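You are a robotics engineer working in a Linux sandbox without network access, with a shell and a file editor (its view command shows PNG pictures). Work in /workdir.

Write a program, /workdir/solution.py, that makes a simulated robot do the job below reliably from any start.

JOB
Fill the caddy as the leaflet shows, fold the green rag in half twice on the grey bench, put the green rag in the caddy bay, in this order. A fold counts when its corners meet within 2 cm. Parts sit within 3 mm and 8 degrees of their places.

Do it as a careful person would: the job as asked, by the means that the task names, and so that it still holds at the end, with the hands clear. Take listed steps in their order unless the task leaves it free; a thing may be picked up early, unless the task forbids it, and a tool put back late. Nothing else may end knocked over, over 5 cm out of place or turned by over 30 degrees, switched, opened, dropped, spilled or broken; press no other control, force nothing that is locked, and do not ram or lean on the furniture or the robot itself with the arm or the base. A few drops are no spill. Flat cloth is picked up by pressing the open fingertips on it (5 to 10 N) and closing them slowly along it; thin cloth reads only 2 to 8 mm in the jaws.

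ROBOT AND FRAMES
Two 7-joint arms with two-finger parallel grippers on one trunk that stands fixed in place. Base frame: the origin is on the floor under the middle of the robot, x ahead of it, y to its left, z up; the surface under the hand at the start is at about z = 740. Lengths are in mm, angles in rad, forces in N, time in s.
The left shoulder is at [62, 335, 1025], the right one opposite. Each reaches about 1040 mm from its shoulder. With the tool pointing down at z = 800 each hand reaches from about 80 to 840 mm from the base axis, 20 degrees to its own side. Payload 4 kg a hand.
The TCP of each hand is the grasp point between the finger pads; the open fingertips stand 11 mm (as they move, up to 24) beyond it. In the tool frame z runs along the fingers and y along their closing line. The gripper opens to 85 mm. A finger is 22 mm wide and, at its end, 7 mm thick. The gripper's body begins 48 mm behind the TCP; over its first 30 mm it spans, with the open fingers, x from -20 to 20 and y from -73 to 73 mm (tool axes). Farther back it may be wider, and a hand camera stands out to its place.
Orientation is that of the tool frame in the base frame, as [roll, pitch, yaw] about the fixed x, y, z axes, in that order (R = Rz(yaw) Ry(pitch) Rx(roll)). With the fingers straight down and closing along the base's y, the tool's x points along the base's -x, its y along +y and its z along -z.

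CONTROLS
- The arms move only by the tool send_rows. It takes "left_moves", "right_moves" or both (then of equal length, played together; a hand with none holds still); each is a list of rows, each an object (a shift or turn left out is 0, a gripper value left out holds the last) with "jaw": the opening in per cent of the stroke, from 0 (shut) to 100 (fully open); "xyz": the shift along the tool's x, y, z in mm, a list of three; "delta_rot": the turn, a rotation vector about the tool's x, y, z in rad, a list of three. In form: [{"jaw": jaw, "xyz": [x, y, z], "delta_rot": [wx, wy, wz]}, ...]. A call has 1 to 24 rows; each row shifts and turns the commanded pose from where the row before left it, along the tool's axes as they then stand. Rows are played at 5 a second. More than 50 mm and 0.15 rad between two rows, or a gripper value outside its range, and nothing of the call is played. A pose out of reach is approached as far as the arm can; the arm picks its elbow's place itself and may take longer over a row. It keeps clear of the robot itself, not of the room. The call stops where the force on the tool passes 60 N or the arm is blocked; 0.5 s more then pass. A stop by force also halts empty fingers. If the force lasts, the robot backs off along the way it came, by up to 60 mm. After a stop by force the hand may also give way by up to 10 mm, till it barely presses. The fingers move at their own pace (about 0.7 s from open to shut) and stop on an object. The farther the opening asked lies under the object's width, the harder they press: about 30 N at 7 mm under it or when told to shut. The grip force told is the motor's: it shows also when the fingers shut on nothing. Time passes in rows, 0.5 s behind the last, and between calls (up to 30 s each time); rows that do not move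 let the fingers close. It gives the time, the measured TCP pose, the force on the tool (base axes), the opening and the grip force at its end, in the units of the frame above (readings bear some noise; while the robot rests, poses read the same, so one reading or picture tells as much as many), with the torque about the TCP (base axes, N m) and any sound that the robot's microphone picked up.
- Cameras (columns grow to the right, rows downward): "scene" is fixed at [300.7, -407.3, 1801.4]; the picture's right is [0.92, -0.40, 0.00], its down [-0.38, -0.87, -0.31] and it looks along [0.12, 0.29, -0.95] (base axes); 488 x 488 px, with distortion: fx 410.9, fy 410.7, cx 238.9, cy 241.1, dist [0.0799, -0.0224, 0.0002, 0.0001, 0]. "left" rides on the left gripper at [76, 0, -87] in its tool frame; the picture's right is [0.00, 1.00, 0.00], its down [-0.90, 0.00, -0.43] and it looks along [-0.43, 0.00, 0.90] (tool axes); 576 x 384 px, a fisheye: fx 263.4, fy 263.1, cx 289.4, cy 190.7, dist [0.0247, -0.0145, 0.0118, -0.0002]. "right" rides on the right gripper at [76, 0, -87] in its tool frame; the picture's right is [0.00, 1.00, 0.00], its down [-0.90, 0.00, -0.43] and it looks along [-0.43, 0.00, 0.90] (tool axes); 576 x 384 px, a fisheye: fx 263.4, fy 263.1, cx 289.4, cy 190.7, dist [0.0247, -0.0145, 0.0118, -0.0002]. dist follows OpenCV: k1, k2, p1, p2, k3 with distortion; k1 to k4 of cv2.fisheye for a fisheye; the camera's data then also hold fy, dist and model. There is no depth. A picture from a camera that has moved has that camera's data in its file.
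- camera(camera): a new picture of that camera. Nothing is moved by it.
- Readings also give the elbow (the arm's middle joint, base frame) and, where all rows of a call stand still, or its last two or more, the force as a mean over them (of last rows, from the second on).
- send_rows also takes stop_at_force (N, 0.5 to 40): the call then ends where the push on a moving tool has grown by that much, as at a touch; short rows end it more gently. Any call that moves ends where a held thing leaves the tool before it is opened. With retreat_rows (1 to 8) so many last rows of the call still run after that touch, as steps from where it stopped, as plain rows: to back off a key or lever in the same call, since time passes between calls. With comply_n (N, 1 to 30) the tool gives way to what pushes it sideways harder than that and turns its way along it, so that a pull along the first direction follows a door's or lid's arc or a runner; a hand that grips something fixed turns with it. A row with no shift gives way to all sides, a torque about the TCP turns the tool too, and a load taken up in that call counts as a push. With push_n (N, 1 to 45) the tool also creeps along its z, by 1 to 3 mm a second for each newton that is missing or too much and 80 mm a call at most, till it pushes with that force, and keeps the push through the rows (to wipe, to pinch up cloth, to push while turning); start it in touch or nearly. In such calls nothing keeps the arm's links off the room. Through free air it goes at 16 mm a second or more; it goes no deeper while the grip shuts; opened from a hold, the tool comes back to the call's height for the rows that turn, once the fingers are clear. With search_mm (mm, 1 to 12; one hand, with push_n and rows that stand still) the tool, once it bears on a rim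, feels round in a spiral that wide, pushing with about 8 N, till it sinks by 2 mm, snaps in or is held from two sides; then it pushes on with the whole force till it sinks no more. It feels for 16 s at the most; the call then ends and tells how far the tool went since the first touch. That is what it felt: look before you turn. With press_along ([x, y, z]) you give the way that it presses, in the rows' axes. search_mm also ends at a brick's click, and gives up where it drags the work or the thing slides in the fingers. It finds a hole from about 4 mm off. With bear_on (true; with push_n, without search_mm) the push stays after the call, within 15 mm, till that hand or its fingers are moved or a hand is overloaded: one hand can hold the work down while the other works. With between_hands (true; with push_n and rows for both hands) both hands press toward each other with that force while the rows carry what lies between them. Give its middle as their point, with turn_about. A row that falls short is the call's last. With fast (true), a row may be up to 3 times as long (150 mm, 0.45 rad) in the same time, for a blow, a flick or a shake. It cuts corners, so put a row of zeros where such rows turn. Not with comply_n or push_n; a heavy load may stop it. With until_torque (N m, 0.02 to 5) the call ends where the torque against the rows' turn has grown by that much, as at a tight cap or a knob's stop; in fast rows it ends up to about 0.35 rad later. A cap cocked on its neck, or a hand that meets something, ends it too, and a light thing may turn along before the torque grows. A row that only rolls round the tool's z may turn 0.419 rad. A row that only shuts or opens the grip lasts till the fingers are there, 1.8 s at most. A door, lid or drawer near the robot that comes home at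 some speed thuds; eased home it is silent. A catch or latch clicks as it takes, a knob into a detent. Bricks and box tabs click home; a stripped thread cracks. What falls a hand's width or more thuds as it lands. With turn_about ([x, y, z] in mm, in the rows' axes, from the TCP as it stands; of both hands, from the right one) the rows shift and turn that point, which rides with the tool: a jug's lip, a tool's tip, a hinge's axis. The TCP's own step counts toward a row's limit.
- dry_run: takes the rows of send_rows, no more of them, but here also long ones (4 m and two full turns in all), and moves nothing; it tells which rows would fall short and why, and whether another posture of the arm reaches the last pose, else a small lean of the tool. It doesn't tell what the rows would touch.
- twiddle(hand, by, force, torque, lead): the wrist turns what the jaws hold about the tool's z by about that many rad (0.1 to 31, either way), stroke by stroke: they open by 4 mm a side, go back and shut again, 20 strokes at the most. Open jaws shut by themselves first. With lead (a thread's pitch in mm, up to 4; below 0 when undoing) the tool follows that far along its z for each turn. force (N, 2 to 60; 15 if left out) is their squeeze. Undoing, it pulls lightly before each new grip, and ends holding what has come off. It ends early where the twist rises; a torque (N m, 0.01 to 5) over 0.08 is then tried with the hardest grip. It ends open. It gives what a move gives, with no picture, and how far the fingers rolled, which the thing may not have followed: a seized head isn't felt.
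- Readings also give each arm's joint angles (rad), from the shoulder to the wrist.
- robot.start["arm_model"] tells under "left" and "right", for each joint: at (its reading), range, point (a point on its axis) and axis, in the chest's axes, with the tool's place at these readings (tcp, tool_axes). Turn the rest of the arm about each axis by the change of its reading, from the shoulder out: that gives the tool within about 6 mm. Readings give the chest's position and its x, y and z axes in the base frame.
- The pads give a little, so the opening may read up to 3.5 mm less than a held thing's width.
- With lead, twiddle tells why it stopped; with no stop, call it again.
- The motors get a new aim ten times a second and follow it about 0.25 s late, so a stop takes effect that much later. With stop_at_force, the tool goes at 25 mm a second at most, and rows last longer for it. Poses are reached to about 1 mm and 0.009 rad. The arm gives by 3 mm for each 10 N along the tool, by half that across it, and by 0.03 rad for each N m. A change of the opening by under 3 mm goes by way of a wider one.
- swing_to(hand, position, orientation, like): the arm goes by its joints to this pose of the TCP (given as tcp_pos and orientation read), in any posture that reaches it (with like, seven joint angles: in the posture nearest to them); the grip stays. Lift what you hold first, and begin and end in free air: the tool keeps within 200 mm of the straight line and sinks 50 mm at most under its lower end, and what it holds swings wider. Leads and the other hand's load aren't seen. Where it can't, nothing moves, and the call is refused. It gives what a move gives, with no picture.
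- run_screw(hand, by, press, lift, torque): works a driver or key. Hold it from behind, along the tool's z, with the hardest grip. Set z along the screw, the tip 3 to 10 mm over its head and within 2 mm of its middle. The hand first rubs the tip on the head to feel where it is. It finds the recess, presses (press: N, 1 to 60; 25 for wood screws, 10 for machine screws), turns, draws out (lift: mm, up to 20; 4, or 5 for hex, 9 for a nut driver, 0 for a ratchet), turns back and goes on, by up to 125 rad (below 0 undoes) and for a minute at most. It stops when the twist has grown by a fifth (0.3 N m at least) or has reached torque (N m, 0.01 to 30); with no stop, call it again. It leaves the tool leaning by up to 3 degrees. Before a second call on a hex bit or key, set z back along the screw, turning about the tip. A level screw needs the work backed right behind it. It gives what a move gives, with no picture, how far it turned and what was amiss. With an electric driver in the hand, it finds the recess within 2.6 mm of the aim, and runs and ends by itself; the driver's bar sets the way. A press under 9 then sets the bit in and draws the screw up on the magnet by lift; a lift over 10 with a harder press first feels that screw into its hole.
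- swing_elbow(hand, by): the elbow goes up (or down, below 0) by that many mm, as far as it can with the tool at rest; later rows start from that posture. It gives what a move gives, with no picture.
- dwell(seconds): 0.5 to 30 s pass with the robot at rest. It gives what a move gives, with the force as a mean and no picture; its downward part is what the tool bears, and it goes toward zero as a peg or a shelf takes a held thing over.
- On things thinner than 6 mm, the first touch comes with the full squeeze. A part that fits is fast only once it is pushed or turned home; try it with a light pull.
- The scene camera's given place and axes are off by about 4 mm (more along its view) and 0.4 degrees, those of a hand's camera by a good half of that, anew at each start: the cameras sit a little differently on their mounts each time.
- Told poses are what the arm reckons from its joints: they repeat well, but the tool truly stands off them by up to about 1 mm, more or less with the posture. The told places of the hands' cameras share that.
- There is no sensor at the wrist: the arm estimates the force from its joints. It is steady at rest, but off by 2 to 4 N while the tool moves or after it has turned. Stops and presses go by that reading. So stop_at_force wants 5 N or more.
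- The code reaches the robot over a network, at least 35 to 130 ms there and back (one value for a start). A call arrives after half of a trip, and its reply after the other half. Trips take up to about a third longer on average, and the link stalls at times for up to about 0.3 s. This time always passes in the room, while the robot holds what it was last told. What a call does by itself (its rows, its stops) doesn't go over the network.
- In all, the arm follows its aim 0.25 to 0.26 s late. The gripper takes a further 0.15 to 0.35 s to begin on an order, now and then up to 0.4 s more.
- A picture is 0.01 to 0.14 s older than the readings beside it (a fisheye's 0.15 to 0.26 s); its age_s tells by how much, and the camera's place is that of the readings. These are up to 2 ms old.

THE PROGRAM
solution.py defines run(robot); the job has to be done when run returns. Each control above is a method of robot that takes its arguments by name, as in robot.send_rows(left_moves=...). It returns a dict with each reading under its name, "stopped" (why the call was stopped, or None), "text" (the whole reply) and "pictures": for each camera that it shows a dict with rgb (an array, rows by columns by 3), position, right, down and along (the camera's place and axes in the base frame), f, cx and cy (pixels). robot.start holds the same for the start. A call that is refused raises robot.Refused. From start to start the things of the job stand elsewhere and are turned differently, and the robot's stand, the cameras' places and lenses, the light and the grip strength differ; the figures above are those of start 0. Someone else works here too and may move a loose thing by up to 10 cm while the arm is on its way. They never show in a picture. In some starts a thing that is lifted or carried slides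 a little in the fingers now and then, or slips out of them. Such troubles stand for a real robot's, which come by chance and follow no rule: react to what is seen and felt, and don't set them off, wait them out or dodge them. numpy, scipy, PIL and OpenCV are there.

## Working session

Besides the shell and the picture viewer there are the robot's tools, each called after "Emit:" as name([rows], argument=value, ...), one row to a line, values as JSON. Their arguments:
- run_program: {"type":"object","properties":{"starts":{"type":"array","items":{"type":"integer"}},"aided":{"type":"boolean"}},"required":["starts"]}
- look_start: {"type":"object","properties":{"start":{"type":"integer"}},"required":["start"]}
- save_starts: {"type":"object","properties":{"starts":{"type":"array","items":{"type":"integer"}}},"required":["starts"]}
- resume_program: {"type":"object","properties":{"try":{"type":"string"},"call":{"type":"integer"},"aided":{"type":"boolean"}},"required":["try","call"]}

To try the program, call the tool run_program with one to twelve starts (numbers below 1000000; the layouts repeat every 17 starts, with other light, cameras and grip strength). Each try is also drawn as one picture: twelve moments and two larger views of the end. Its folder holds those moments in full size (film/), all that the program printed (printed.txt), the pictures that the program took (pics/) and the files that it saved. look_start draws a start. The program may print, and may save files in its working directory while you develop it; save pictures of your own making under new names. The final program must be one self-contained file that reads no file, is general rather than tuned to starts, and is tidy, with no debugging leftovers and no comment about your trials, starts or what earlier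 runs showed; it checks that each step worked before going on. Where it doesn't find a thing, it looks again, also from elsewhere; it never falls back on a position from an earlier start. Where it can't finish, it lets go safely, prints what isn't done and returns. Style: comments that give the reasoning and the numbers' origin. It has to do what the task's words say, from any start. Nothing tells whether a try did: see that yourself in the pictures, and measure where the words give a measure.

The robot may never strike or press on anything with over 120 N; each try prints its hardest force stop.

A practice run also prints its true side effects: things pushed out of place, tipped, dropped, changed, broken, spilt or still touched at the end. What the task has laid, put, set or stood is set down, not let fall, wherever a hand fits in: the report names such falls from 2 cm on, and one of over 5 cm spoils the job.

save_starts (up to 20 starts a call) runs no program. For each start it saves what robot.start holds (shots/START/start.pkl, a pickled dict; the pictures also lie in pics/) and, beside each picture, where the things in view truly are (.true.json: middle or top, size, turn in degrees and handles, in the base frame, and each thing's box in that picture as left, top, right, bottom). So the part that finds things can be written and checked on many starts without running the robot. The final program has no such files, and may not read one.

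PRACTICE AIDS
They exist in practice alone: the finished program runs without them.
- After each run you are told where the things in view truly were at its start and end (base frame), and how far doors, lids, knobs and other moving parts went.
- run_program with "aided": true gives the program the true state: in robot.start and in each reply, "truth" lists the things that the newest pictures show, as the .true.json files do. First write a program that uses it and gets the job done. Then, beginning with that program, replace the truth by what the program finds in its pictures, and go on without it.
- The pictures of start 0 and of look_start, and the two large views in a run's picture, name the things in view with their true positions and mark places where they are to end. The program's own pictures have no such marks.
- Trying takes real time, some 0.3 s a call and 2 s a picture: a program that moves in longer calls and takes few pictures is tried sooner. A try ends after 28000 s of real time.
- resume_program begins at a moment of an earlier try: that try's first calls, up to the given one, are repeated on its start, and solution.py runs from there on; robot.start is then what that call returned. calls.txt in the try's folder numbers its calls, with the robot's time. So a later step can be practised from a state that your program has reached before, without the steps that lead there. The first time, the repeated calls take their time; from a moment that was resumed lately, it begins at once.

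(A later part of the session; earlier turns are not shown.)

```bash
cd /workdir/dev; cat p10_geom.py p20_motion.py
```

```text
import contextlib
import functools
import itertools

import cv2
import numpy as np
from scipy import ndimage
from scipy.optimize import least_squares
from scipy.spatial.transform import Rotation

AHEAD, LEFT, UP = np.eye(3)
BENCH = 740.0  # height of the bench top, as the task tells it


# ---------------------------------------------------------------- geometry

def unit(v):
    v = np.asarray(v, float)
    return v / max(np.linalg.norm(v), 1e-12)


def norm(v):
    return float(np.linalg.norm(v))


def wrap(angle):
    return (angle + np.pi) % (2 * np.pi) - np.pi


def heading(angle):
    return np.array([np.cos(angle), np.sin(angle), 0.0])


def angle_of(v):
    return float(np.arctan2(v[1], v[0]))


def at_height(p, z):
    return np.array([p[0], p[1], z], float)


def turn(rotvec):
    return cv2.Rodrigues(np.asarray(rotvec, float))[0]


def rotvec_of(R):
    return Rotation.from_matrix(R).as_rotvec()


def tool_down(side, lean=0.0, roll=0.0):
    """Tool axes with the fingers down and the camera towards heading `side`.

    `lean` tips the wrist towards the camera's side, `roll` towards tool y.
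    """
    x = heading(side)
    R = np.column_stack([x, np.cross(-UP, x), -UP])
    return R @ turn([0, -lean, 0]) @ turn([roll, 0, 0])


class View:
    """One picture with its lens model."""

    def __init__(self, pic, mount=np.zeros(6)):
        self.rgb = np.ascontiguousarray(pic["rgb"])
        self.h, self.w = self.rgb.shape[:2]
        u, _, vt = np.linalg.svd(np.column_stack([pic["right"], pic["down"], pic["along"]]))
        self.told = np.array(pic["position"], float), u @ vt
        self.remount(mount)
        self.f = np.array([pic["f"], pic.get("fy", pic["f"])], float)
        self.c = np.array([pic["cx"], pic["cy"]], float)
        self.fisheye = pic.get("model") == "fisheye"
        self.k = np.array(pic.get("dist", np.zeros(5)), float)
        # 1 where the room shows: inside the lens's circle and not behind the robot.
        self.clear = (cv2.blur(self.rgb.max(2), (5, 5)) > 3).astype(np.float32)

    def remount(self, mount):
        """Correct the told place by a shift and a turn in the camera's own axes."""
        pos, R = self.told
        self.pos, self.R = pos + R @ mount[:3], R @ turn(mount[3:])

    def _bend(self, t):
        k, s = self.k, t * t
        if self.fisheye:
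            return t * (1 + s * (k[0] + s * (k[1] + s * (k[2] + s * k[3]))))
        return t * (1 + s * (k[0] + s * (k[1] + s * k[4])))

    def project(self, points):
        q = (np.asarray(points, float) - self.pos) @ self.R
        r = np.maximum(np.hypot(q[..., 0], q[..., 1]), 1e-9)
        t = np.minimum(np.arctan2(r, q[..., 2]), 1.6 if self.fisheye else 1.1)
        t = self._bend(t if self.fisheye else np.tan(t))
        return q[..., :2] * (t / r)[..., None] * self.f + self.c

    def rays(self, pixels):
        m = (np.asarray(pixels, float) - self.c) / self.f
        r = np.maximum(np.hypot(m[..., 0], m[..., 1]), 1e-9)
        t = r.copy()
        for _ in range(6):
            t = t * r / self._bend(t)
        t = t if self.fisheye else np.arctan(t)
        d = np.concatenate([m * (np.sin(t) / r)[..., None], np.cos(t)[..., None]], -1)
        return d @ self.R.T

    def on_plane(self, pixels, z):
        d = self.rays(pixels)
        return self.pos + d * ((z - self.pos[2]) / np.minimum(d[..., 2], -1e-3))[..., None]

    def hide(self, balls, margin=10):
        """Mark what balls (x, y, z, radius) cover, and a margin (px) round it."""
        for ball in balls:
            ray = ball[:3] - self.pos
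            if ray @ self.R[:, 2] > 0.35 * norm(ray) and norm(ray) > 1.5 * ball[3]:
                radius = self.f[0] * np.arcsin(ball[3] / norm(ray)) + margin
                cv2.circle(self.clear, self.project(ball[:3]).astype(int).tolist(), int(radius), 0, -1)

    def smooth(self):
        return cv2.GaussianBlur(self.rgb.astype(np.float32), (0, 0), 0.7)

    def tone(self):
        """Colour against the bench's: log ratios red/green and blue/green, and log brightness.

        Cast and exposure differ from camera to camera and the light falls off
        across the bench, so brightness is taken against the bench nearby.
        """
        red, green, blue = np.moveaxis(np.log(self.smooth + 40), 2, 0)
        tone = np.dstack([red - green, blue - green, (red + green + blue) / 3])
        spots = self.on_plane(np.dstack(np.meshgrid(np.arange(0, self.w, 4), np.arange(0, self.h, 4))), BENCH)
        small = tone[::4, ::4]
        bench = (np.abs(spots[..., :2] - [540, -120]) < [190, 500]).all(2) & (self.clear[::4, ::4] > 0)
        grey = np.array([0, 0, 5.1])
        for within in ([0.13, 0.16, 0.6], [0.06, 0.07, 0.45], [0.04, 0.05, 0.35]):
            like = bench & (np.abs(small - grey) < within).all(2)
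            grey = np.median(small[like], axis=0) if like.sum() > 30 else grey
        weight = like.astype(np.float32)
        light = cv2.GaussianBlur(weight * (small[..., 2] - grey[2]), (0, 0), 12)
        light /= cv2.GaussianBlur(weight, (0, 0), 12) + 0.01
        tone[..., 2] -= cv2.resize(light, (self.w, self.h))
        return (tone - grey).astype(np.float32)


def sample(image, pixels):
    """Bilinear values of an image at an array of (column, row) places."""
    pixels = np.asarray(pixels, np.float32)
    flat = pixels.reshape(-1, 2)
    width = 1024  # cv2.remap takes no map side of 32767 or more
    padded = np.zeros(((len(flat) // width + 1) * width, 2), np.float32)
    padded[:len(flat)] = flat
    out = cv2.remap(image, padded.reshape(-1, width, 2), None, cv2.INTER_LINEAR)
    out = out.reshape((-1,) + image.shape[2:])[:len(flat)]
    return out.reshape(pixels.shape[:-1] + image.shape[2:])


class Arm:
    """Kinematics of one arm from the model that the robot tells."""

    def __init__(self, model, chest, chest_axes):
        C = np.array(chest_axes, float).T
        self.q0 = np.array(model["at"], float)
        self.range = np.array(model["range"], float)
        self.points = np.array(model["point"], float) @ C.T + chest
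        self.axes = np.array([unit(a) for a in model["axis"]]) @ C.T
        self.tcp = C @ np.array(model["tcp"], float) + chest
        u, _, vt = np.linalg.svd(C @ np.array(model["tool_axes"], float).T)
        self.tool = u @ vt

    def forward(self, q):
        """TCP, tool axes, and each joint's point and axis."""
        R, t = np.eye(3), np.zeros(3)
        points, axes = np.empty((7, 3)), np.empty((7, 3))
        for i in range(7):
            points[i], axes[i] = R @ self.points[i] + t, R @ self.axes[i]
            step = turn(axes[i] * (q[i] - self.q0[i]))
            R, t = step @ R, step @ (t - points[i]) + points[i]
        return R @ self.tcp + t, R @ self.tool, points, axes

    def solve(self, p, R, q, upright=0.0, steps=40):
        """Joint angles near q for a pose, or None.

        With `upright` the spare freedom is used to raise the elbow.
        """
        q = np.array(q, float)
        low, high = self.range[:, 0] + 0.04, self.range[:, 1] - 0.04
        for i in range(steps):
            at, axes_at, points, axes = self.forward(q)
            error = np.concatenate([(p - at) / 300, cv2.Rodrigues(R @ axes_at.T)[0].ravel()])
            free = upright if i < steps - 8 else 0.0
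            if norm(error) < 1e-3 and not free:
                return q
            J = np.vstack([np.cross(axes, at - points).T / 300, axes.T])
            inverse = J.T @ np.linalg.inv(J @ J.T + 1e-3 * np.eye(6))
            dq = inverse @ error
            if free:
                rise = np.zeros(7)
                rise[:3] = np.cross(axes[:3], points[3] - points[:3])[:, 2] / 300
                dq += free * (np.eye(7) - inverse @ J) @ rise
            q = np.clip(q + dq * min(1.0, 0.4 / max(np.abs(dq).max(), 1e-9)), low, high)
        return None


# --------------------------------------------------------------- obstacles

class Box:
    def __init__(self, foot, size, axes=np.eye(3)):
        self.half, self.axes = np.array(size, float) / 2, axes
        self.middle = foot + axes[:, 2] * self.half[2]

    def distance(self, points):
        d = np.abs((points - self.middle) @ self.axes) - self.half
        return np.linalg.norm(np.maximum(d, 0), axis=-1) + np.minimum(d.max(-1), 0)


class Rod:
    def __init__(self, foot, axis, length, radius):
        self.axis, self.half, self.radius = axis, length / 2, radius
        self.middle = foot + axis * self.half

    def distance(self, points):
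        along = (points - self.middle) @ self.axis
        out = np.linalg.norm(points - self.middle - along[..., None] * self.axis, axis=-1)
        a, b = np.abs(along) - self.half, out - self.radius
        return np.hypot(np.maximum(a, 0), np.maximum(b, 0)) + np.minimum(np.maximum(a, b), 0)


class Room:
    """What is known to stand about, as named lists of solids."""

    def __init__(self):
        self.solids = {}

    def gap(self, balls, touching=()):
        """Least distance of balls (x, y, z, radius) from the solids, and whose it is."""
        gaps = [(float((solid.distance(balls[..., :3]) - balls[..., 3]).min()), name)
                for name, solids in self.solids.items() if name not in touching
                for solid in solids]
        return min(gaps, default=(np.inf, None))


# ------------------------------------------------------------------ motion

class Trouble(Exception):
    """A step went wrong in a way that calls for a new look and a new try."""


class Blocked(Trouble):
    """A move cannot be made; nothing has moved."""


def toward(way, angle):
    """The level rotation vector that tips fingers which point down towards a way."""
    return np.cross(way, UP) * angle


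def split_pose(R):
    """Tool axes as (level rotation vector that tips the tool, camera side)."""
    axis = np.cross(-UP, R[:, 2])
    tip = unit(axis) * np.arctan2(norm(axis), -R[2, 2])
    return tip, angle_of(turn(-tip) @ R[:, 0])


def join_pose(tip, side):
    return turn(tip) @ tool_down(side)


def finger_length(width):
    """How far the fingertips stand beyond the TCP: 11 mm open, 24 mm shut, on an arc."""
    return float(np.interp(width, [0, 20, 42, 65, 85], [24.5, 24, 22.5, 18, 11]))


def gripper_balls(width):
    """The hand as balls (x, y, z, radius) in the tool frame, fingers first."""
    end, y = finger_length(width), width / 2
    half = [(x, y + 3.5, end - d, 3.5) for x in (-7.5, 0, 7.5) for d in (3.5, 11, 19, 27, 35)]
    for x in (-7, 7):  # the links bulge outwards behind the 38 mm long pads
        half += [(x, y + 8, end - 46, 9), (x, y + 17, end - 61, 13), (x, y / 2 + 35, end - 78, 14),
                 (x, 54, -78, 17)]
    half += [(0, 24, -68, 20), (56, 25, -153, 29)]
    body = [(0, 0, -68, 20), (0, 0, -108, 41), (0, 0, -145, 41), (0, 0, -185, 39),
            (0, 0, -225, 39), (0, 0, -265, 41), (0, 0, -310, 48),
            (83, 0, -100, 21), (55, 0, -115, 20), (56, 0, -153, 29), (-45, 0, -104, 21)]
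    half = np.array(half, float)
    return np.vstack([half, half * [1, -1, 1, 1], body])


class Goal:
    """A pose that a hand passes, with the speed (mm/s), opening and clearance of the way there."""

    def __init__(self, p, R=None, jaw=None, speed=220.0, clearance=None):
        self.p, self.R, self.jaw, self.speed = np.array(p, float), R, jaw, speed
        self.clearance = clearance


class Hand:
    STROKE = 85.0
    UPPER, FORE, WRIST = 420.8, 314.4, 309.5  # link lengths of the told arm model
    SHUT = finger_length(0)

    def __init__(self, rig, name):
        self.rig, self.name = rig, name
        start = rig.robot.start
        self.arm = Arm(start["arm_model"][name], np.array(start["chest position"]),
                       start["chest axes"])
        self.shoulder = self.arm.points[1]
        self.mount = np.zeros(6)  # how its camera sits off the told place
        self.load = np.empty((0, 4))  # what it holds, as balls in the tool frame

    def read(self, key):
        return np.array(self.rig.readings[f"{self.name}_{key}"], float)

    p = property(lambda self: self.read("tcp_pos"))
    R = property(lambda self: Rotation.from_euler("xyz", self.read("orientation")).as_matrix())
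    q = property(lambda self: self.read("joint angles"))
    force = property(lambda self: self.read("force"))
    width = property(lambda self: float(self.read("gripper_width")))
    tip = property(lambda self: self.p + self.SHUT * self.R[:, 2])
    side = property(lambda self: split_pose(self.R)[1])

    def bearing(self, p):
        return angle_of(np.asarray(p) - self.shoulder)

    def elbow(self, wrist):
        """The elbow's highest place for a place of the wrist."""
        line = wrist - self.shoulder
        d = np.clip(norm(line), 150, self.UPPER + self.FORE - 1)
        along = (d * d + self.UPPER ** 2 - self.FORE ** 2) / (2 * d)
        u = unit(line)
        return self.shoulder + along * u + np.sqrt(self.UPPER ** 2 - along ** 2) * unit(UP - u[2] * u)

    def ease(self, p, R):
        """Least margin (rad) that the elbow-up posture keeps at a pose.

        Outside it the wrist flips over or a joint meets its stop (the told
        ranges, less a little), and the arm then swings its elbow into the room.
        """
        wrist = p - self.WRIST * R[:, 2]
        line = wrist - self.shoulder
        if not 200 < norm(line) < self.UPPER + self.FORE - 1:
            return -1.0
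        elbow = self.elbow(wrist)
        along = unit(wrist - elbow)
        across = heading(angle_of(line) + np.pi / 2)
        fold = np.arccos(along @ unit(elbow - self.shoulder))
        bend = np.arccos(np.clip(R[:, 2] @ along, -1, 1))
        swivel = np.arctan2(R[:, 2] @ across, R[:, 2] @ np.cross(across, along))
        roll = np.arctan2(along @ R[:, 1], along @ R[:, 0])
        return float(min(fold - 0.4, 2.4 - fold, bend - 0.25, 1.97 - bend, 1.5 - abs(swivel),
                         2.75 - abs(roll), (norm(line[:2]) - 130) / 200))

    def posture(self, p, R):
        """The elbow-up joint angles for a pose, or None if it is out of reach."""
        seed = [self.arm.axes[0, 2] * self.bearing(p - self.WRIST * R[:, 2]),
                0.6, 0.0, 1.3, 0.0, 1.2, 0.0]
        _, axes, _, joint_axes = self.arm.forward(seed)
        seed[6] = np.sign(joint_axes[6, 2]) * wrap(split_pose(R)[1] - split_pose(axes)[1])
        return self.arm.solve(p, R, seed, upright=0.5)

    def balls(self, p, R, width, elbow=None, laden=True):
        """Hand, load and arm as balls in the base frame; the elbow is up unless it is given."""
        hand = np.vstack([gripper_balls(width)] + [self.load] * laden)
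        hand[:, :3] = p + hand[:, :3] @ R.T
        wrist = p - self.WRIST * R[:, 2]
        elbow = self.elbow(wrist) if elbow is None else elbow
        return np.vstack([hand, np.linspace([*wrist, 46], [*elbow, 50], 8),
                          np.linspace([*elbow, 52], [*self.shoulder, 52], 9)])

    body = property(lambda self: self.balls(self.p, self.R, self.width, self.read("elbow")))

    def raise_elbow(self):
        """Move by move the elbow drifts sideways, in the end into the wall."""
        if norm(self.read("elbow") - self.elbow(self.p - self.WRIST * self.R[:, 2])) > 70:
            with contextlib.suppress(Trouble):
                self.rig.call("swing_elbow", hand=self.name, by=200)

    def least_lean(self, place, side, along=None, tilt=np.zeros(3)):
        """The most upright pose with this camera side that the arm takes easily.

        `place` gives the TCP for given tool axes. The tool is tipped by `tilt`
        and leans in the upright plane of heading `along` (else of the shoulder).
        """
        along = self.bearing(place(tool_down(side))) if along is None else along
        for lean in sorted(np.arange(-0.9, 0.91, 0.03), key=abs):
            R = join_pose(tilt + toward(heading(along), lean), side)
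            if self.ease(place(R), R) > 0.08:
                return place(R), R
        raise Blocked(f"the {self.name} hand cannot reach {np.round(place(tool_down(side)))}")

    def tip_at(self, point, side=None, speed=200.0, jaw=None, **leaning):
        """The goal that brings the shut fingertips to a point."""
        pose = self.least_lean(lambda R: point - self.SHUT * R[:, 2],
                               self.side if side is None else side, **leaning)
        return Goal(*pose, jaw=jaw, speed=speed)

    def shifted(self, by, speed=200.0, jaw=None):
        """The goal that shifts the fingertips and turns the tool no more than it must."""
        try:
            return self.tip_at(self.tip + by, speed=speed, jaw=jaw, tilt=split_pose(self.R)[0])
        except Blocked:
            return Goal(self.p + by, jaw=jaw, speed=speed)

    def aim(self, target, distance, side):
        """The goal from which the camera sees a target clear of the fingers."""
        camera, sight = np.array([76, 0, -87.0]), np.array([-np.sin(0.1), 0, np.cos(0.1)])
        return Goal(*self.least_lean(lambda R: target - R @ (camera + distance * sight), side))

    def legs(self, goals):
        """Start and end of each leg as (place, tip, side).

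        Turns go round the way that keeps the last joint off its stops, which
        lie where the camera faces the shoulder.
        """
        q = self.q
        _, R, _, axes = self.arm.forward(np.append(q[:6], 0.0))
        mid = self.bearing(self.p) + wrap(split_pose(R)[1] - self.bearing(self.p))
        wound = mid - q[6] * float(axes[6] @ R[:, 2])
        last = (self.p, split_pose(self.R)[0], wound + wrap(self.side - wound))
        out = []
        for goal in goals:
            tip, side = last[1:]
            if goal.R is not None:
                tip, side = split_pose(goal.R)
                mid = self.bearing(goal.p - self.WRIST * goal.R[:, 2])
                near = last[2] + wrap(side - last[2])
                side = near if abs(near - last[2]) < 0.3 else mid + wrap(side - mid)
            out.append((last, (goal.p, tip, side)))
            last = out[-1][1]
        return out

    def go(self, *goals, **options):
        return self.rig.go({self: goals}, **options)

    def highest(self, p, R, limit):
        """The highest place over p, up to a limit, at which the arm still takes these axes."""
        places = (at_height(p, z) for z in np.arange(limit, p[2], -15))
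        return next((place for place in places if self.ease(place, R) > 0), p)

    def travel(self, goal, jaw=None):
        """Go to a goal by the lowest way that is free: up, across and down."""
        self.raise_elbow()
        low, high = sorted((self.p[2], goal.p[2]))
        inner = at_height((self.p + goal.p) / 2 * [1, 0.7, 0], low)  # room to turn in, off the wall
        for clearance, detour, rise in itertools.product((12, 3), (0, 1), (0, 35, 80, 130, 190)):
            stops = [(inner, self.R), (inner, goal.R)] * detour + [(goal.p, goal.R)]
            route = [Goal(self.highest(self.p, self.R, high + rise), speed=150)]
            route += [Goal(self.highest(p, R, high + rise), R, jaw, clearance=clearance) for p, R in stops]
            with contextlib.suppress(Blocked):
                return self.go(*route, Goal(goal.p, goal.R, speed=120))
        raise Blocked(f"the {self.name} hand finds no way to {np.round(goal.p)}")

    def view(self, target, distance, sides):
        """Look at a target with the camera on the first of these sides that can be reached."""
        for side in sides:
            with contextlib.suppress(Blocked):
                self.travel(self.aim(target, distance, side))
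                return self.look()
        raise Blocked(f"the {self.name} hand cannot look at {np.round(target)}")

    def grip(self, width):
        return self.rig.send({self: [{"jaw": 100 * width / self.STROKE}]})

    def look(self):
        self.rig.wait(0.5)  # a picture is up to 0.26 s older than its pose
        view = View(self.rig.call("camera", camera=self.name)["pictures"][self.name], self.mount)
        view.hide(self.body[:len(gripper_balls(0))], 5)
        view.hide(next(hand for hand in self.rig.hands if hand is not self).body)
        return view


class Rig:
    """The robot: both hands, the latest readings and what it knows of the room."""

    def __init__(self, robot):
        self.robot = robot
        self.readings = dict(robot.start)
        self.left, self.right = Hand(self, "left"), Hand(self, "right")
        self.hands = (self.left, self.right)
        self.room = Room()

    def call(self, control, **arguments):
        try:
            reply = getattr(self.robot, control)(**arguments)
        except self.robot.Refused as refusal:
            raise Trouble(f"{control} was refused: {refusal}") from None
        self.readings.update(reply)
        return reply

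    def wait(self, seconds):
        self.call("dwell", seconds=seconds)

    def send(self, rows, **options):
        """Play rows, 24 to a call; gives the reason of a stop, or None."""
        for i in range(0, max(map(len, rows.values())), 24):
            moves = {hand.name + "_moves": r[i:i + 24] for hand, r in rows.items()}
            stopped = self.call("send_rows", **moves, **options)["stopped"]
            if stopped:
                return stopped
        return None

    def gap(self, moving, touching=()):
        """Least clearance, and from what, of the moving hands {hand: balls}."""
        a, b = (moving[hand] if hand in moving else hand.body for hand in self.hands)
        between = np.linalg.norm(a[:, None, :3] - b[:, :3], axis=2) - a[:, None, 3] - b[:, 3]
        return min((float(between.min()) - 10, "other arm"),
                   self.room.gap(np.vstack(list(moving.values())), touching))

    def path(self, plan):
        """Row by row, poses {hand: (p, R, width)} through goals, and the clearance asked there."""
        legs = {hand: hand.legs(goals) for hand, goals in plan.items()}
        width = {hand: hand.width for hand in plan}
        for i in range(len(next(iter(plan.values())))):
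            count = 1
            for hand, goals in plan.items():
                a, b = legs[hand][i]
                turning = np.hypot(norm(b[1] - a[1]), b[2] - a[2])
                step = min(goals[i].speed / 5, 48.0)  # 5 rows a second, 50 mm and 0.15 rad a row
                count = max(count, int(np.ceil(max(norm(b[0] - a[0]) / step, turning / 0.125))))
                width[hand] = width[hand] if goals[i].jaw is None else goals[i].jaw
            for t in np.arange(1, count + 1) / count:
                poses = {}
                for hand in plan:
                    p, tip, side = (a + t * (b - a) for a, b in zip(*legs[hand][i]))
                    poses[hand] = (p, join_pose(tip, side), width[hand])
                yield poses, next(iter(plan.values()))[i].clearance

    def rows(self, plan, touching=()):
        """The rows for a plan; raises Blocked if hand or arm would hit something on it.

        The arm follows rows with the least turn of its joints, which foretells the elbow's way.
        """
        before = {hand: (hand.p, hand.R, hand.width) for hand in plan}
        joints = {hand: hand.q for hand in plan}
        least = min(self.gap({hand: hand.body for hand in plan}, touching)[0] - 1, 0)
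        rows = {hand: [] for hand in plan}
        for poses, clearance in self.path(plan):
            moving = {}
            for hand, (p, R, width) in poses.items():
                q = hand.arm.solve(p, R, joints[hand])
                if q is None and clearance is not None:
                    raise Blocked("the way is out of reach")
                joints[hand] = joints[hand] if q is None else q
                moving[hand] = hand.balls(p, R, width, hand.arm.forward(joints[hand])[2][3])
                p0, R0, width0 = before[hand]
                row = {"xyz": (R0.T @ (p - p0)).tolist(), "delta_rot": rotvec_of(R0.T @ R).tolist()}
                rows[hand].append(row if width == width0 else {**row, "jaw": 100 * width / Hand.STROKE})
            gap, name = self.gap(moving, touching)
            if gap < (least if clearance is None else clearance):
                raise Blocked(f"the way is blocked by the {name}")
            before = poses
        return rows

    def go(self, plan, touching=(), **options):
        """Lead one or both hands through their goals; gives the reason of a stop asked for."""
        stopped = self.send(self.rows(plan, touching), **options)
        if stopped and "stop_at_force" not in options:
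            raise Trouble(stopped)
        if not stopped and any(norm(hand.p - goals[-1].p) > 25 for hand, goals in plan.items()):
            raise Trouble("a move fell short")
        return stopped
```

```bash
cd /workdir/dev; sed -n 300,345p p50_rag.py; echo ------; cat dbg.py arm.py dbg_rag.py t_site.py t_rag.py t_stow.py t_scoop.py mk.sh
```

```text
        for hand, hold in holds.items():
            for retry in range(2):
                if hand.width < self.HELD:
                    pushes[hand] += 1.5
                elif aside and hand.width > self.MANY and not retry:
                    hold, pushes[hand] = hold.moved(aside[hand]), push - 1.5
                else:
                    break
                hand.grip(Hold.WIDTH)
                self.pinch([hold], pushes[hand])
        if min(hand.width for hand in holds) < self.HELD:
            raise Trouble("the fingers missed the cloth")

    def rise(self, hands, by, speed=150):
        self.rig.go({hand: [hand.shifted(by * UP, speed)] for hand in hands}, touching=["bench"])

    def let_go(self, *hands, sweep=None):
        """Open and rise; a sweep first tips the standing crease over."""
        self.rig.send({hand: [{"jaw": 30 if sweep is not None else 45}] for hand in hands})
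        shift = 2 * UP + (0 if sweep is None else 40 * sweep)
        self.rig.go({hand: [hand.shifted(shift, 80), hand.shifted(shift + 70 * UP)] for hand in hands},
                    touching=["bench"])

    def slip_off(self, hand, width=13):
        """Open, the lower finger staying where it is, and draw a slanted hand back from under the cloth."""
        up = hand.R[:, 1] * np.sign(hand.R[2, 1]) * (width - 13) / 2
        hand.go(Goal(hand.p + up / 2, jaw=width / 2), Goal(hand.p + up, jaw=width), touching=["bench", "bay"])
        hand.grip(width)
        back = -40 * hand.R[:, 2]
        hand.go(hand.shifted(back, 50), hand.shifted(back + 60 * UP), touching=["bench", "bay"])

    @staticmethod
    def apart(span):
        """The lean that keeps the hands' bodies clear of each other at a span."""
        return float(np.interp(span, [90, 200], [0.36, 0.0]))

    def abreast(self, span, *places, left_at=None):
        """Both hands, `span` apart across the robot, through (x, height, speed).

        From where they stand they wheel round their middle, so the span is kept.
        """
        left, right = self.left, self.right
        y = max(self.mid, self.low + 50 + span / 2) if left_at is None else left_at - span / 2
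        stops = [(np.array([x, y, BENCH + z]), np.pi / 2, speed) for x, z, speed in places]
        middle, angle = (left.tip + right.tip) / 2, angle_of(left.tip - right.tip)
        for t in np.linspace(1, 0, int(abs(angle - np.pi / 2) / 0.4) + 2)[1:-1]:
------


# ---- development hooks (not part of the final program)
import time as _time, pickle as _pickle, json as _json, traceback as _tb
_T0=_time.time()
np.set_printoptions(precision=1,suppress=True,linewidth=200)
_N=[0]; _K=[0]; _TRUTH={}
_oldcall=Rig.call
_LOG=open('log.jsonl','w'); _OUT=open('out.txt','w'); _print=print
def print(*a,**k): _print(*a,file=_OUT,flush=True)
def _call(self,control,**a):
    _N[0]+=1
    rep=_oldcall(self,control,**a)
    for t in rep.get('truth') or []: _TRUTH[t['name']]=t
    if rep.get('stopped') and 'as was asked' not in rep['stopped']: print(f'  !{_N[0]} STOP',rep['stopped'][:160])
    if control=='send_rows':
        extra=[k+': '+str(v) for k,v in rep.items() if not k.startswith(('head pan','left_','right_','chest','truth','pictures','text','stopped','clock')) and 'joints allow' not in k and not k.startswith(('stop','hardest'))]
        if extra: print(f'  !{_N[0]}',[e.replace('approached as far as the arm can','').replace('(1 is at the shoulder)','')[:200] for e in extra])
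    rec={k:v for k,v in rep.items() if k not in('pictures','text')}
    rec['n']=_N[0]; rec['control']=control; rec['real']=round(_time.time()-_T0,1)
    rec['args']={k:v for k,v in a.items() if not k.endswith('_moves')}
    if control=='camera':
        _K[0]+=1; _pickle.dump((rep['pictures'][a['camera']],rep.get('truth'),{**{k:v for k,v in self.readings.items() if k.startswith(('left_','right_'))},'mount':getattr(self,a['camera']).mount if a['camera']!='scene' else None}),open(f"v{_K[0]:03d}_{_N[0]}{a['camera'][0]}.pkl",'wb'))
    _LOG.write(_json.dumps(rec,default=str)+'\n'); _LOG.flush()
    return rep
Rig.call=_call
_oldinit=Rig.__init__
def _init(self,robot): _pickle.dump({k:v for k,v in robot.start.items() if k!='pictures'},open('start.pkl','wb')); _oldinit(self,robot)
Rig.__init__=_init
def T(rig,name):
    for t in rig.readings.get('truth') or []: _TRUTH[t['name']]=t
    return _TRUTH.get(name)
def note(rig,*a): print(f"[{_N[0]} v{_K[0]} t={rig.readings['clock']:.0f}]",*a)
def corners(rig):
    t=T(rig,'green rag'); return np.array(t['own_corners']) if t else None
def spread4(rig):
    c=corners(rig); d=np.linalg.norm(c[:,None,:2]-c[None,:,:2],axis=2); o=np.argsort(c[:,2]); r=(c-c.mean(0)).round().astype(int)
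    return f"max {d.max():.0f} x {r[:,0].tolist()} y {r[:,1].tolist()} z {(c[:,2]-740).astype(int).tolist()}"
def hook(cls,name,after=None,before=None):
    old=getattr(cls,name)
    def new(self,*a,**k):
        if before: before(self,*a,**k)
        r=old(self,*a,**k)
        if after: after(self,r,*a,**k)
        return r
    setattr(cls,name,new)
ARM={'left': {'at': [0.32934, 0.61488, -0.38083, 0.92276, 0.21572, 1.63625, 2.50909], 'range': [[-3.05433, 3.05433], [-2.19911, 2.19911], [-3.05433, 3.05433], [0.03491, 2.53073], [-3.05433, 3.05433], [-2.04204, 2.04204], [-3.05433, 3.05433]], 'point': [[60.0, 330.0, -128.4], [61.7, 335.1, 0.0], [178.7, 301.9, 171.8], [289.8, 257.6, 345.0], [454.0, 130.0, 360.2], [539.2, 67.5, 367.2], [539.1, 67.2, 199.7]], 'axis': [[0.0, 0.0, -1.0], [0.3234, 0.9463, 0.0], [0.5459, -0.1866, 0.8168], [0.5875, 0.7803, -0.2145], [0.8057, -0.5886, 0.066], [0.5899, 0.8075, -0.0008], [0.0, -0.001, -1.0]], 'slides': [False, False, False, False, False, False, False], 'tcp': [539.1, 67.0, 57.7], 'tool_axes': [[-1.0, -0.0016, 0.0], [-0.0016, 1.0, -0.001], [0.0, -0.001, -1.0]]}, 'right': {'at': [0.41609, 0.55519, 0.97232, 1.46852, -0.46234, 1.35909, -2.55795], 'range': [[-3.05433, 3.05433], [-2.19911, 2.19911], [-3.05433, 3.05433], [0.03491, 2.53073], [-3.05433, 3.05433], [-2.04204, 2.04204], [-3.05433, 3.05433]], 'point': [[60.0, -330.0, -128.4], [62.2, -334.9, 0.0], [166.2, -295.9, 178.8], [270.3, -246.0, 354.8], [443.2, -353.0, 308.5], [529.8, -409.8, 286.4], [530.2, -409.6, 119.0]], 'axis': [[0.0, 0.0, 1.0], [-0.4042, 0.9147, 0.0], [-0.4821, -0.213, -0.8498], [0.4145, 0.7991, -0.4355], [-0.817, 0.5375, 0.2086], [0.5497, 0.8353, 0.0008], [-0.0018, 0.0002, 1.0]], 'slides': [False, False, False, False, False, False, False], 'tcp': [530.5, -409.7, -23.1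], 'tool_axes': [[-1.0, -0.0016, -0.0018], [-0.0016, 1.0, -0.0002], [0.0018, -0.0002, -1.0]]}}
def _take(s,r,holds,push):
    c=corners(s.rig); out=[]
    for h in holds:
        w=h.hand.width
        d=np.linalg.norm(c-h.hand.tip,axis=1); out.append(f"{h.hand.name[0].upper()} w{w} c{d.argmin()}@{d.min():.0f}")
    note(s.rig,'pinch',push,*out)
hook(RagWork,'pinch',_take)
hook(RagWork,'lay_out',lambda s,r,hang,start,**k: note(s.rig,f'laid span {norm(s.left.tip-s.right.tip):.0f} open {T(s.rig,"green rag")["lies_open"]}',s.left.width,s.right.width))
hook(RagWork,'open_up',before=lambda s,*a: note(s.rig,'OPEN'))
def _half(s,r):
    c=corners(s.rig); o=np.argsort(c[:,1]); out=[]
    top=s.__dict__.get('_near')
    for i,j in (o[:2],o[2:]):
        if top is not None and j in top: i,j=j,i
        out.append((c[i]-c[j])[:2].astype(int).tolist())
    s._order=o
    note(s.rig,'HALF top-bottom',out,'z',(c[:,2]-740).astype(int).tolist(),np.round(r[0].rectangle()[2:],2))
hook(RagWork,'half',_half)
def _once(s,holds):
    ends=[h.p for h in holds]
    c=corners(s.rig); o=np.argsort(c[:,0])[:2]; s._near=list(o); e=unit(ends[1]-ends[0]); n=np.cross(UP,e); n*=np.sign(n[0])
    note(s.rig,'FOLD1 line at',sorted(round(float((ends[np.argmin([norm(p-c[i]) for p in ends])]-c[i])@n),1) for i in o),'z',(c[:,2]-740).astype(int).tolist())
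hook(RagWork,'fold_once',before=_once)
def _f2(s):
    c=corners(s.rig); o=s._order
    return f"moved-fixed {(c[o[:2]].mean(0)-c[o[2:]].mean(0)).round().astype(int).tolist()} "+spread4(s.rig)
hook(RagWork,'slip_off',lambda s,r,h,*a: note(s.rig,'off',_f2(s)),lambda s,h,*a: note(s.rig,'held',h.width,_f2(s)))
hook(RagWork,'quarter',lambda s,r: note(s.rig,'QUARTER',np.round(r[0].rectangle()[2:],2),_f2(s)))
def _stowed(s,r):
    t=T(s.rig,'green rag'); note(s.rig,'STOWED',spread4(s.rig),'centre',np.array(t['centre'])-s.site.caddy.bay,t.get('size'),t['lies_open'])
hook(RagWork,'stow',_stowed)
_LAY=[[725, -20, 492, -81, -95, 811, -142, -83], [775, -70, 553, -85, 72, 873, -187, -80], [775, -70, 552, 28, 104, 870, -170, -71], [675, -170, 438, -218, 102, 762, -254, -90], [625, -20, 414, -33, 79, 701, -119, -96], [775, -170, 495, -194, 78, 813, -254, -79], [775, -70, 551, -118, -97, 847, -185, -100], [725, -120, 503, -161, 74, 818, -218, -100], [775, -120, 525, -154, 66, 852, -236, -95], [725, -120, 487, -159, 96, 739, -217, -86], [675, -220, 469, -215, -79, 762, -331, -86], [775, -120, 535, -97, -99, 825, -234, -91], [725, -70, 489, -94, 72, 779, -157, -92], [625, -70, 386, -133, 111, 710, -179, -76], [775, -170, 512, -195, -91, 857, -284, -96], [775, -70, 530, -130, 178, 853, -194, -90], [775, -120, 547, -159, -97, 853, -209, -107]]
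def virtual_fill(site):
    site.filled=list(SHAPES); site.set_caddy(site.caddy.R,site.caddy.t)
def true_site(rig,k):
    bx,by,cx,cy,ca,lx,ly,la=_LAY[k]; site=Site(rig)
    site.front,site.left,site.wall=bx-415,by+620,by-620
    site.solids.update({"bench":[Box([bx,by,700],[830,1240,40])],"wall":[Box([700,site.wall-50,0],[2000,100,2500])],"next table":[Box([site.front+645,site.left+405,700],[800,800,40])]})
    site.set_caddy(turn(UP*np.radians(ca)),np.array([cx,cy,740.])); virtual_fill(site)
    R=turn(UP*np.radians(la+90)); f=np.array([lx,ly,740.])-R[:,0]*67; leaning=R@axes_along(LEAFLET_UP)
    site.solids["leaflet"]=[Box(f+20*leaning[:,0],[40,420,297],leaning),Box(f+120*R[:,0],[150,420,100],R)]
    return site
LAST,BROLL,ACROSS,DRAW=VAR[:4]
class Enough(Exception): pass
def layout(rig):
    c=T(rig,'paint caddy')
    if c is None: rig.right.look(); c=T(rig,'paint caddy')
    return int(np.argmin([abs(l[2]-c['centre'][0])+abs(l[3]-c['centre'][1])+abs(l[4]-c['yaw']) for l in _LAY]))
def run(robot):
    rig=Rig(robot)
    try:
        k=layout(rig); site=true_site(rig,k); site.filled=[]
        for h in rig.hands: site.go_home(h)
        w=RagWork(rig,site); note(rig,'layout',k)
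        def late(s,x,y,d,**k):
            if rig.readings['clock']>VAR[4] and d>400: raise Enough
        hook(RagWork,'see',before=late)
        for attempt in range(2):
            try:
                w.fold_once(w.spread(2*attempt)); w.fold_again(); w.stow(); rig.left.view(site.caddy.bay,270,(0.0,0.7,-0.7)); note(rig,'END',spread4(rig)); break
            except Trouble as e: note(rig,'TROUBLE',e); w.recover(e)
    except Trouble as e: note(rig,'TROUBLE',e)
    except Enough: note(rig,'TIME')
    except Exception: print(_tb.format_exc()[-900:])
LAST,BROLL,ACROSS,DRAW=VAR[:4]
def run(robot):
    robot.start.setdefault('arm_model',ARM)
    rig=Rig(robot)
    try:
        site=true_site(rig,15); w=RagWork(rig,site)
        hook(RagWork,'take_overhang',lambda s,r,*a,**k: note(rig,'taken',s.left.width,corners(rig)-s.left.tip))
        w.fold_again(); w.stow(); site.go_home(rig.left); rig.left.look(); note(rig,'END',spread4(rig))
    except Trouble as e: note(rig,'TROUBLE',e)
    except Exception: print(_tb.format_exc()[-900:])
def run(robot):
    robot.start.setdefault('arm_model',ARM)
    rig=Rig(robot)
    try:
        site=Site(rig); w=RagWork(rig,site); left=w.left
        sheet,middle,e=w.half(); rig.look=lambda c:None; n=np.cross(e,UP); o=w._order
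        for way,ids,(inside,outside,thick,push,count,off) in zip((-1,1),(o[:2],o[2:]),VAR):
            c=corners(rig); out=way*e
            edge=sheet.border(middle+RAG/2*out-20*n,out,40)+20*n
            edge=edge+out*max((c[ids]-edge)@out)+off*n
            width=inside+outside
            h=Hold(left,edge+(outside-width/2)*out,n,width=width,scoop=out,thickness=thick)
            try: w.take(h,push=push,count=count)
            except Trouble as t: note(rig,t)
            c1=corners(rig)
            left.go(left.shifted(50*UP-35*out,90),touching=['bench']); rig.wait(.5); left.look(); c2=corners(rig)
            note(rig,way,(inside,outside,thick,push,count,off),'w',left.width,'in',((c-c1)[ids]@out).round(),((c-c2)[ids]@out).round(),'z',(c2[ids,2]-740).round())
            left.go(left.shifted(-52*UP+50*out,90),touching=['bench']); w.let_go(left)
    except Trouble as e: note(rig,'TROUBLE',e)
    except Exception: print(_tb.format_exc()[-900:])
#!/bin/bash
cd /workdir/dev; cat "$@" > ../solution.py; python3 -c "import ast;ast.parse(open('/workdir/solution.py').read())"
```

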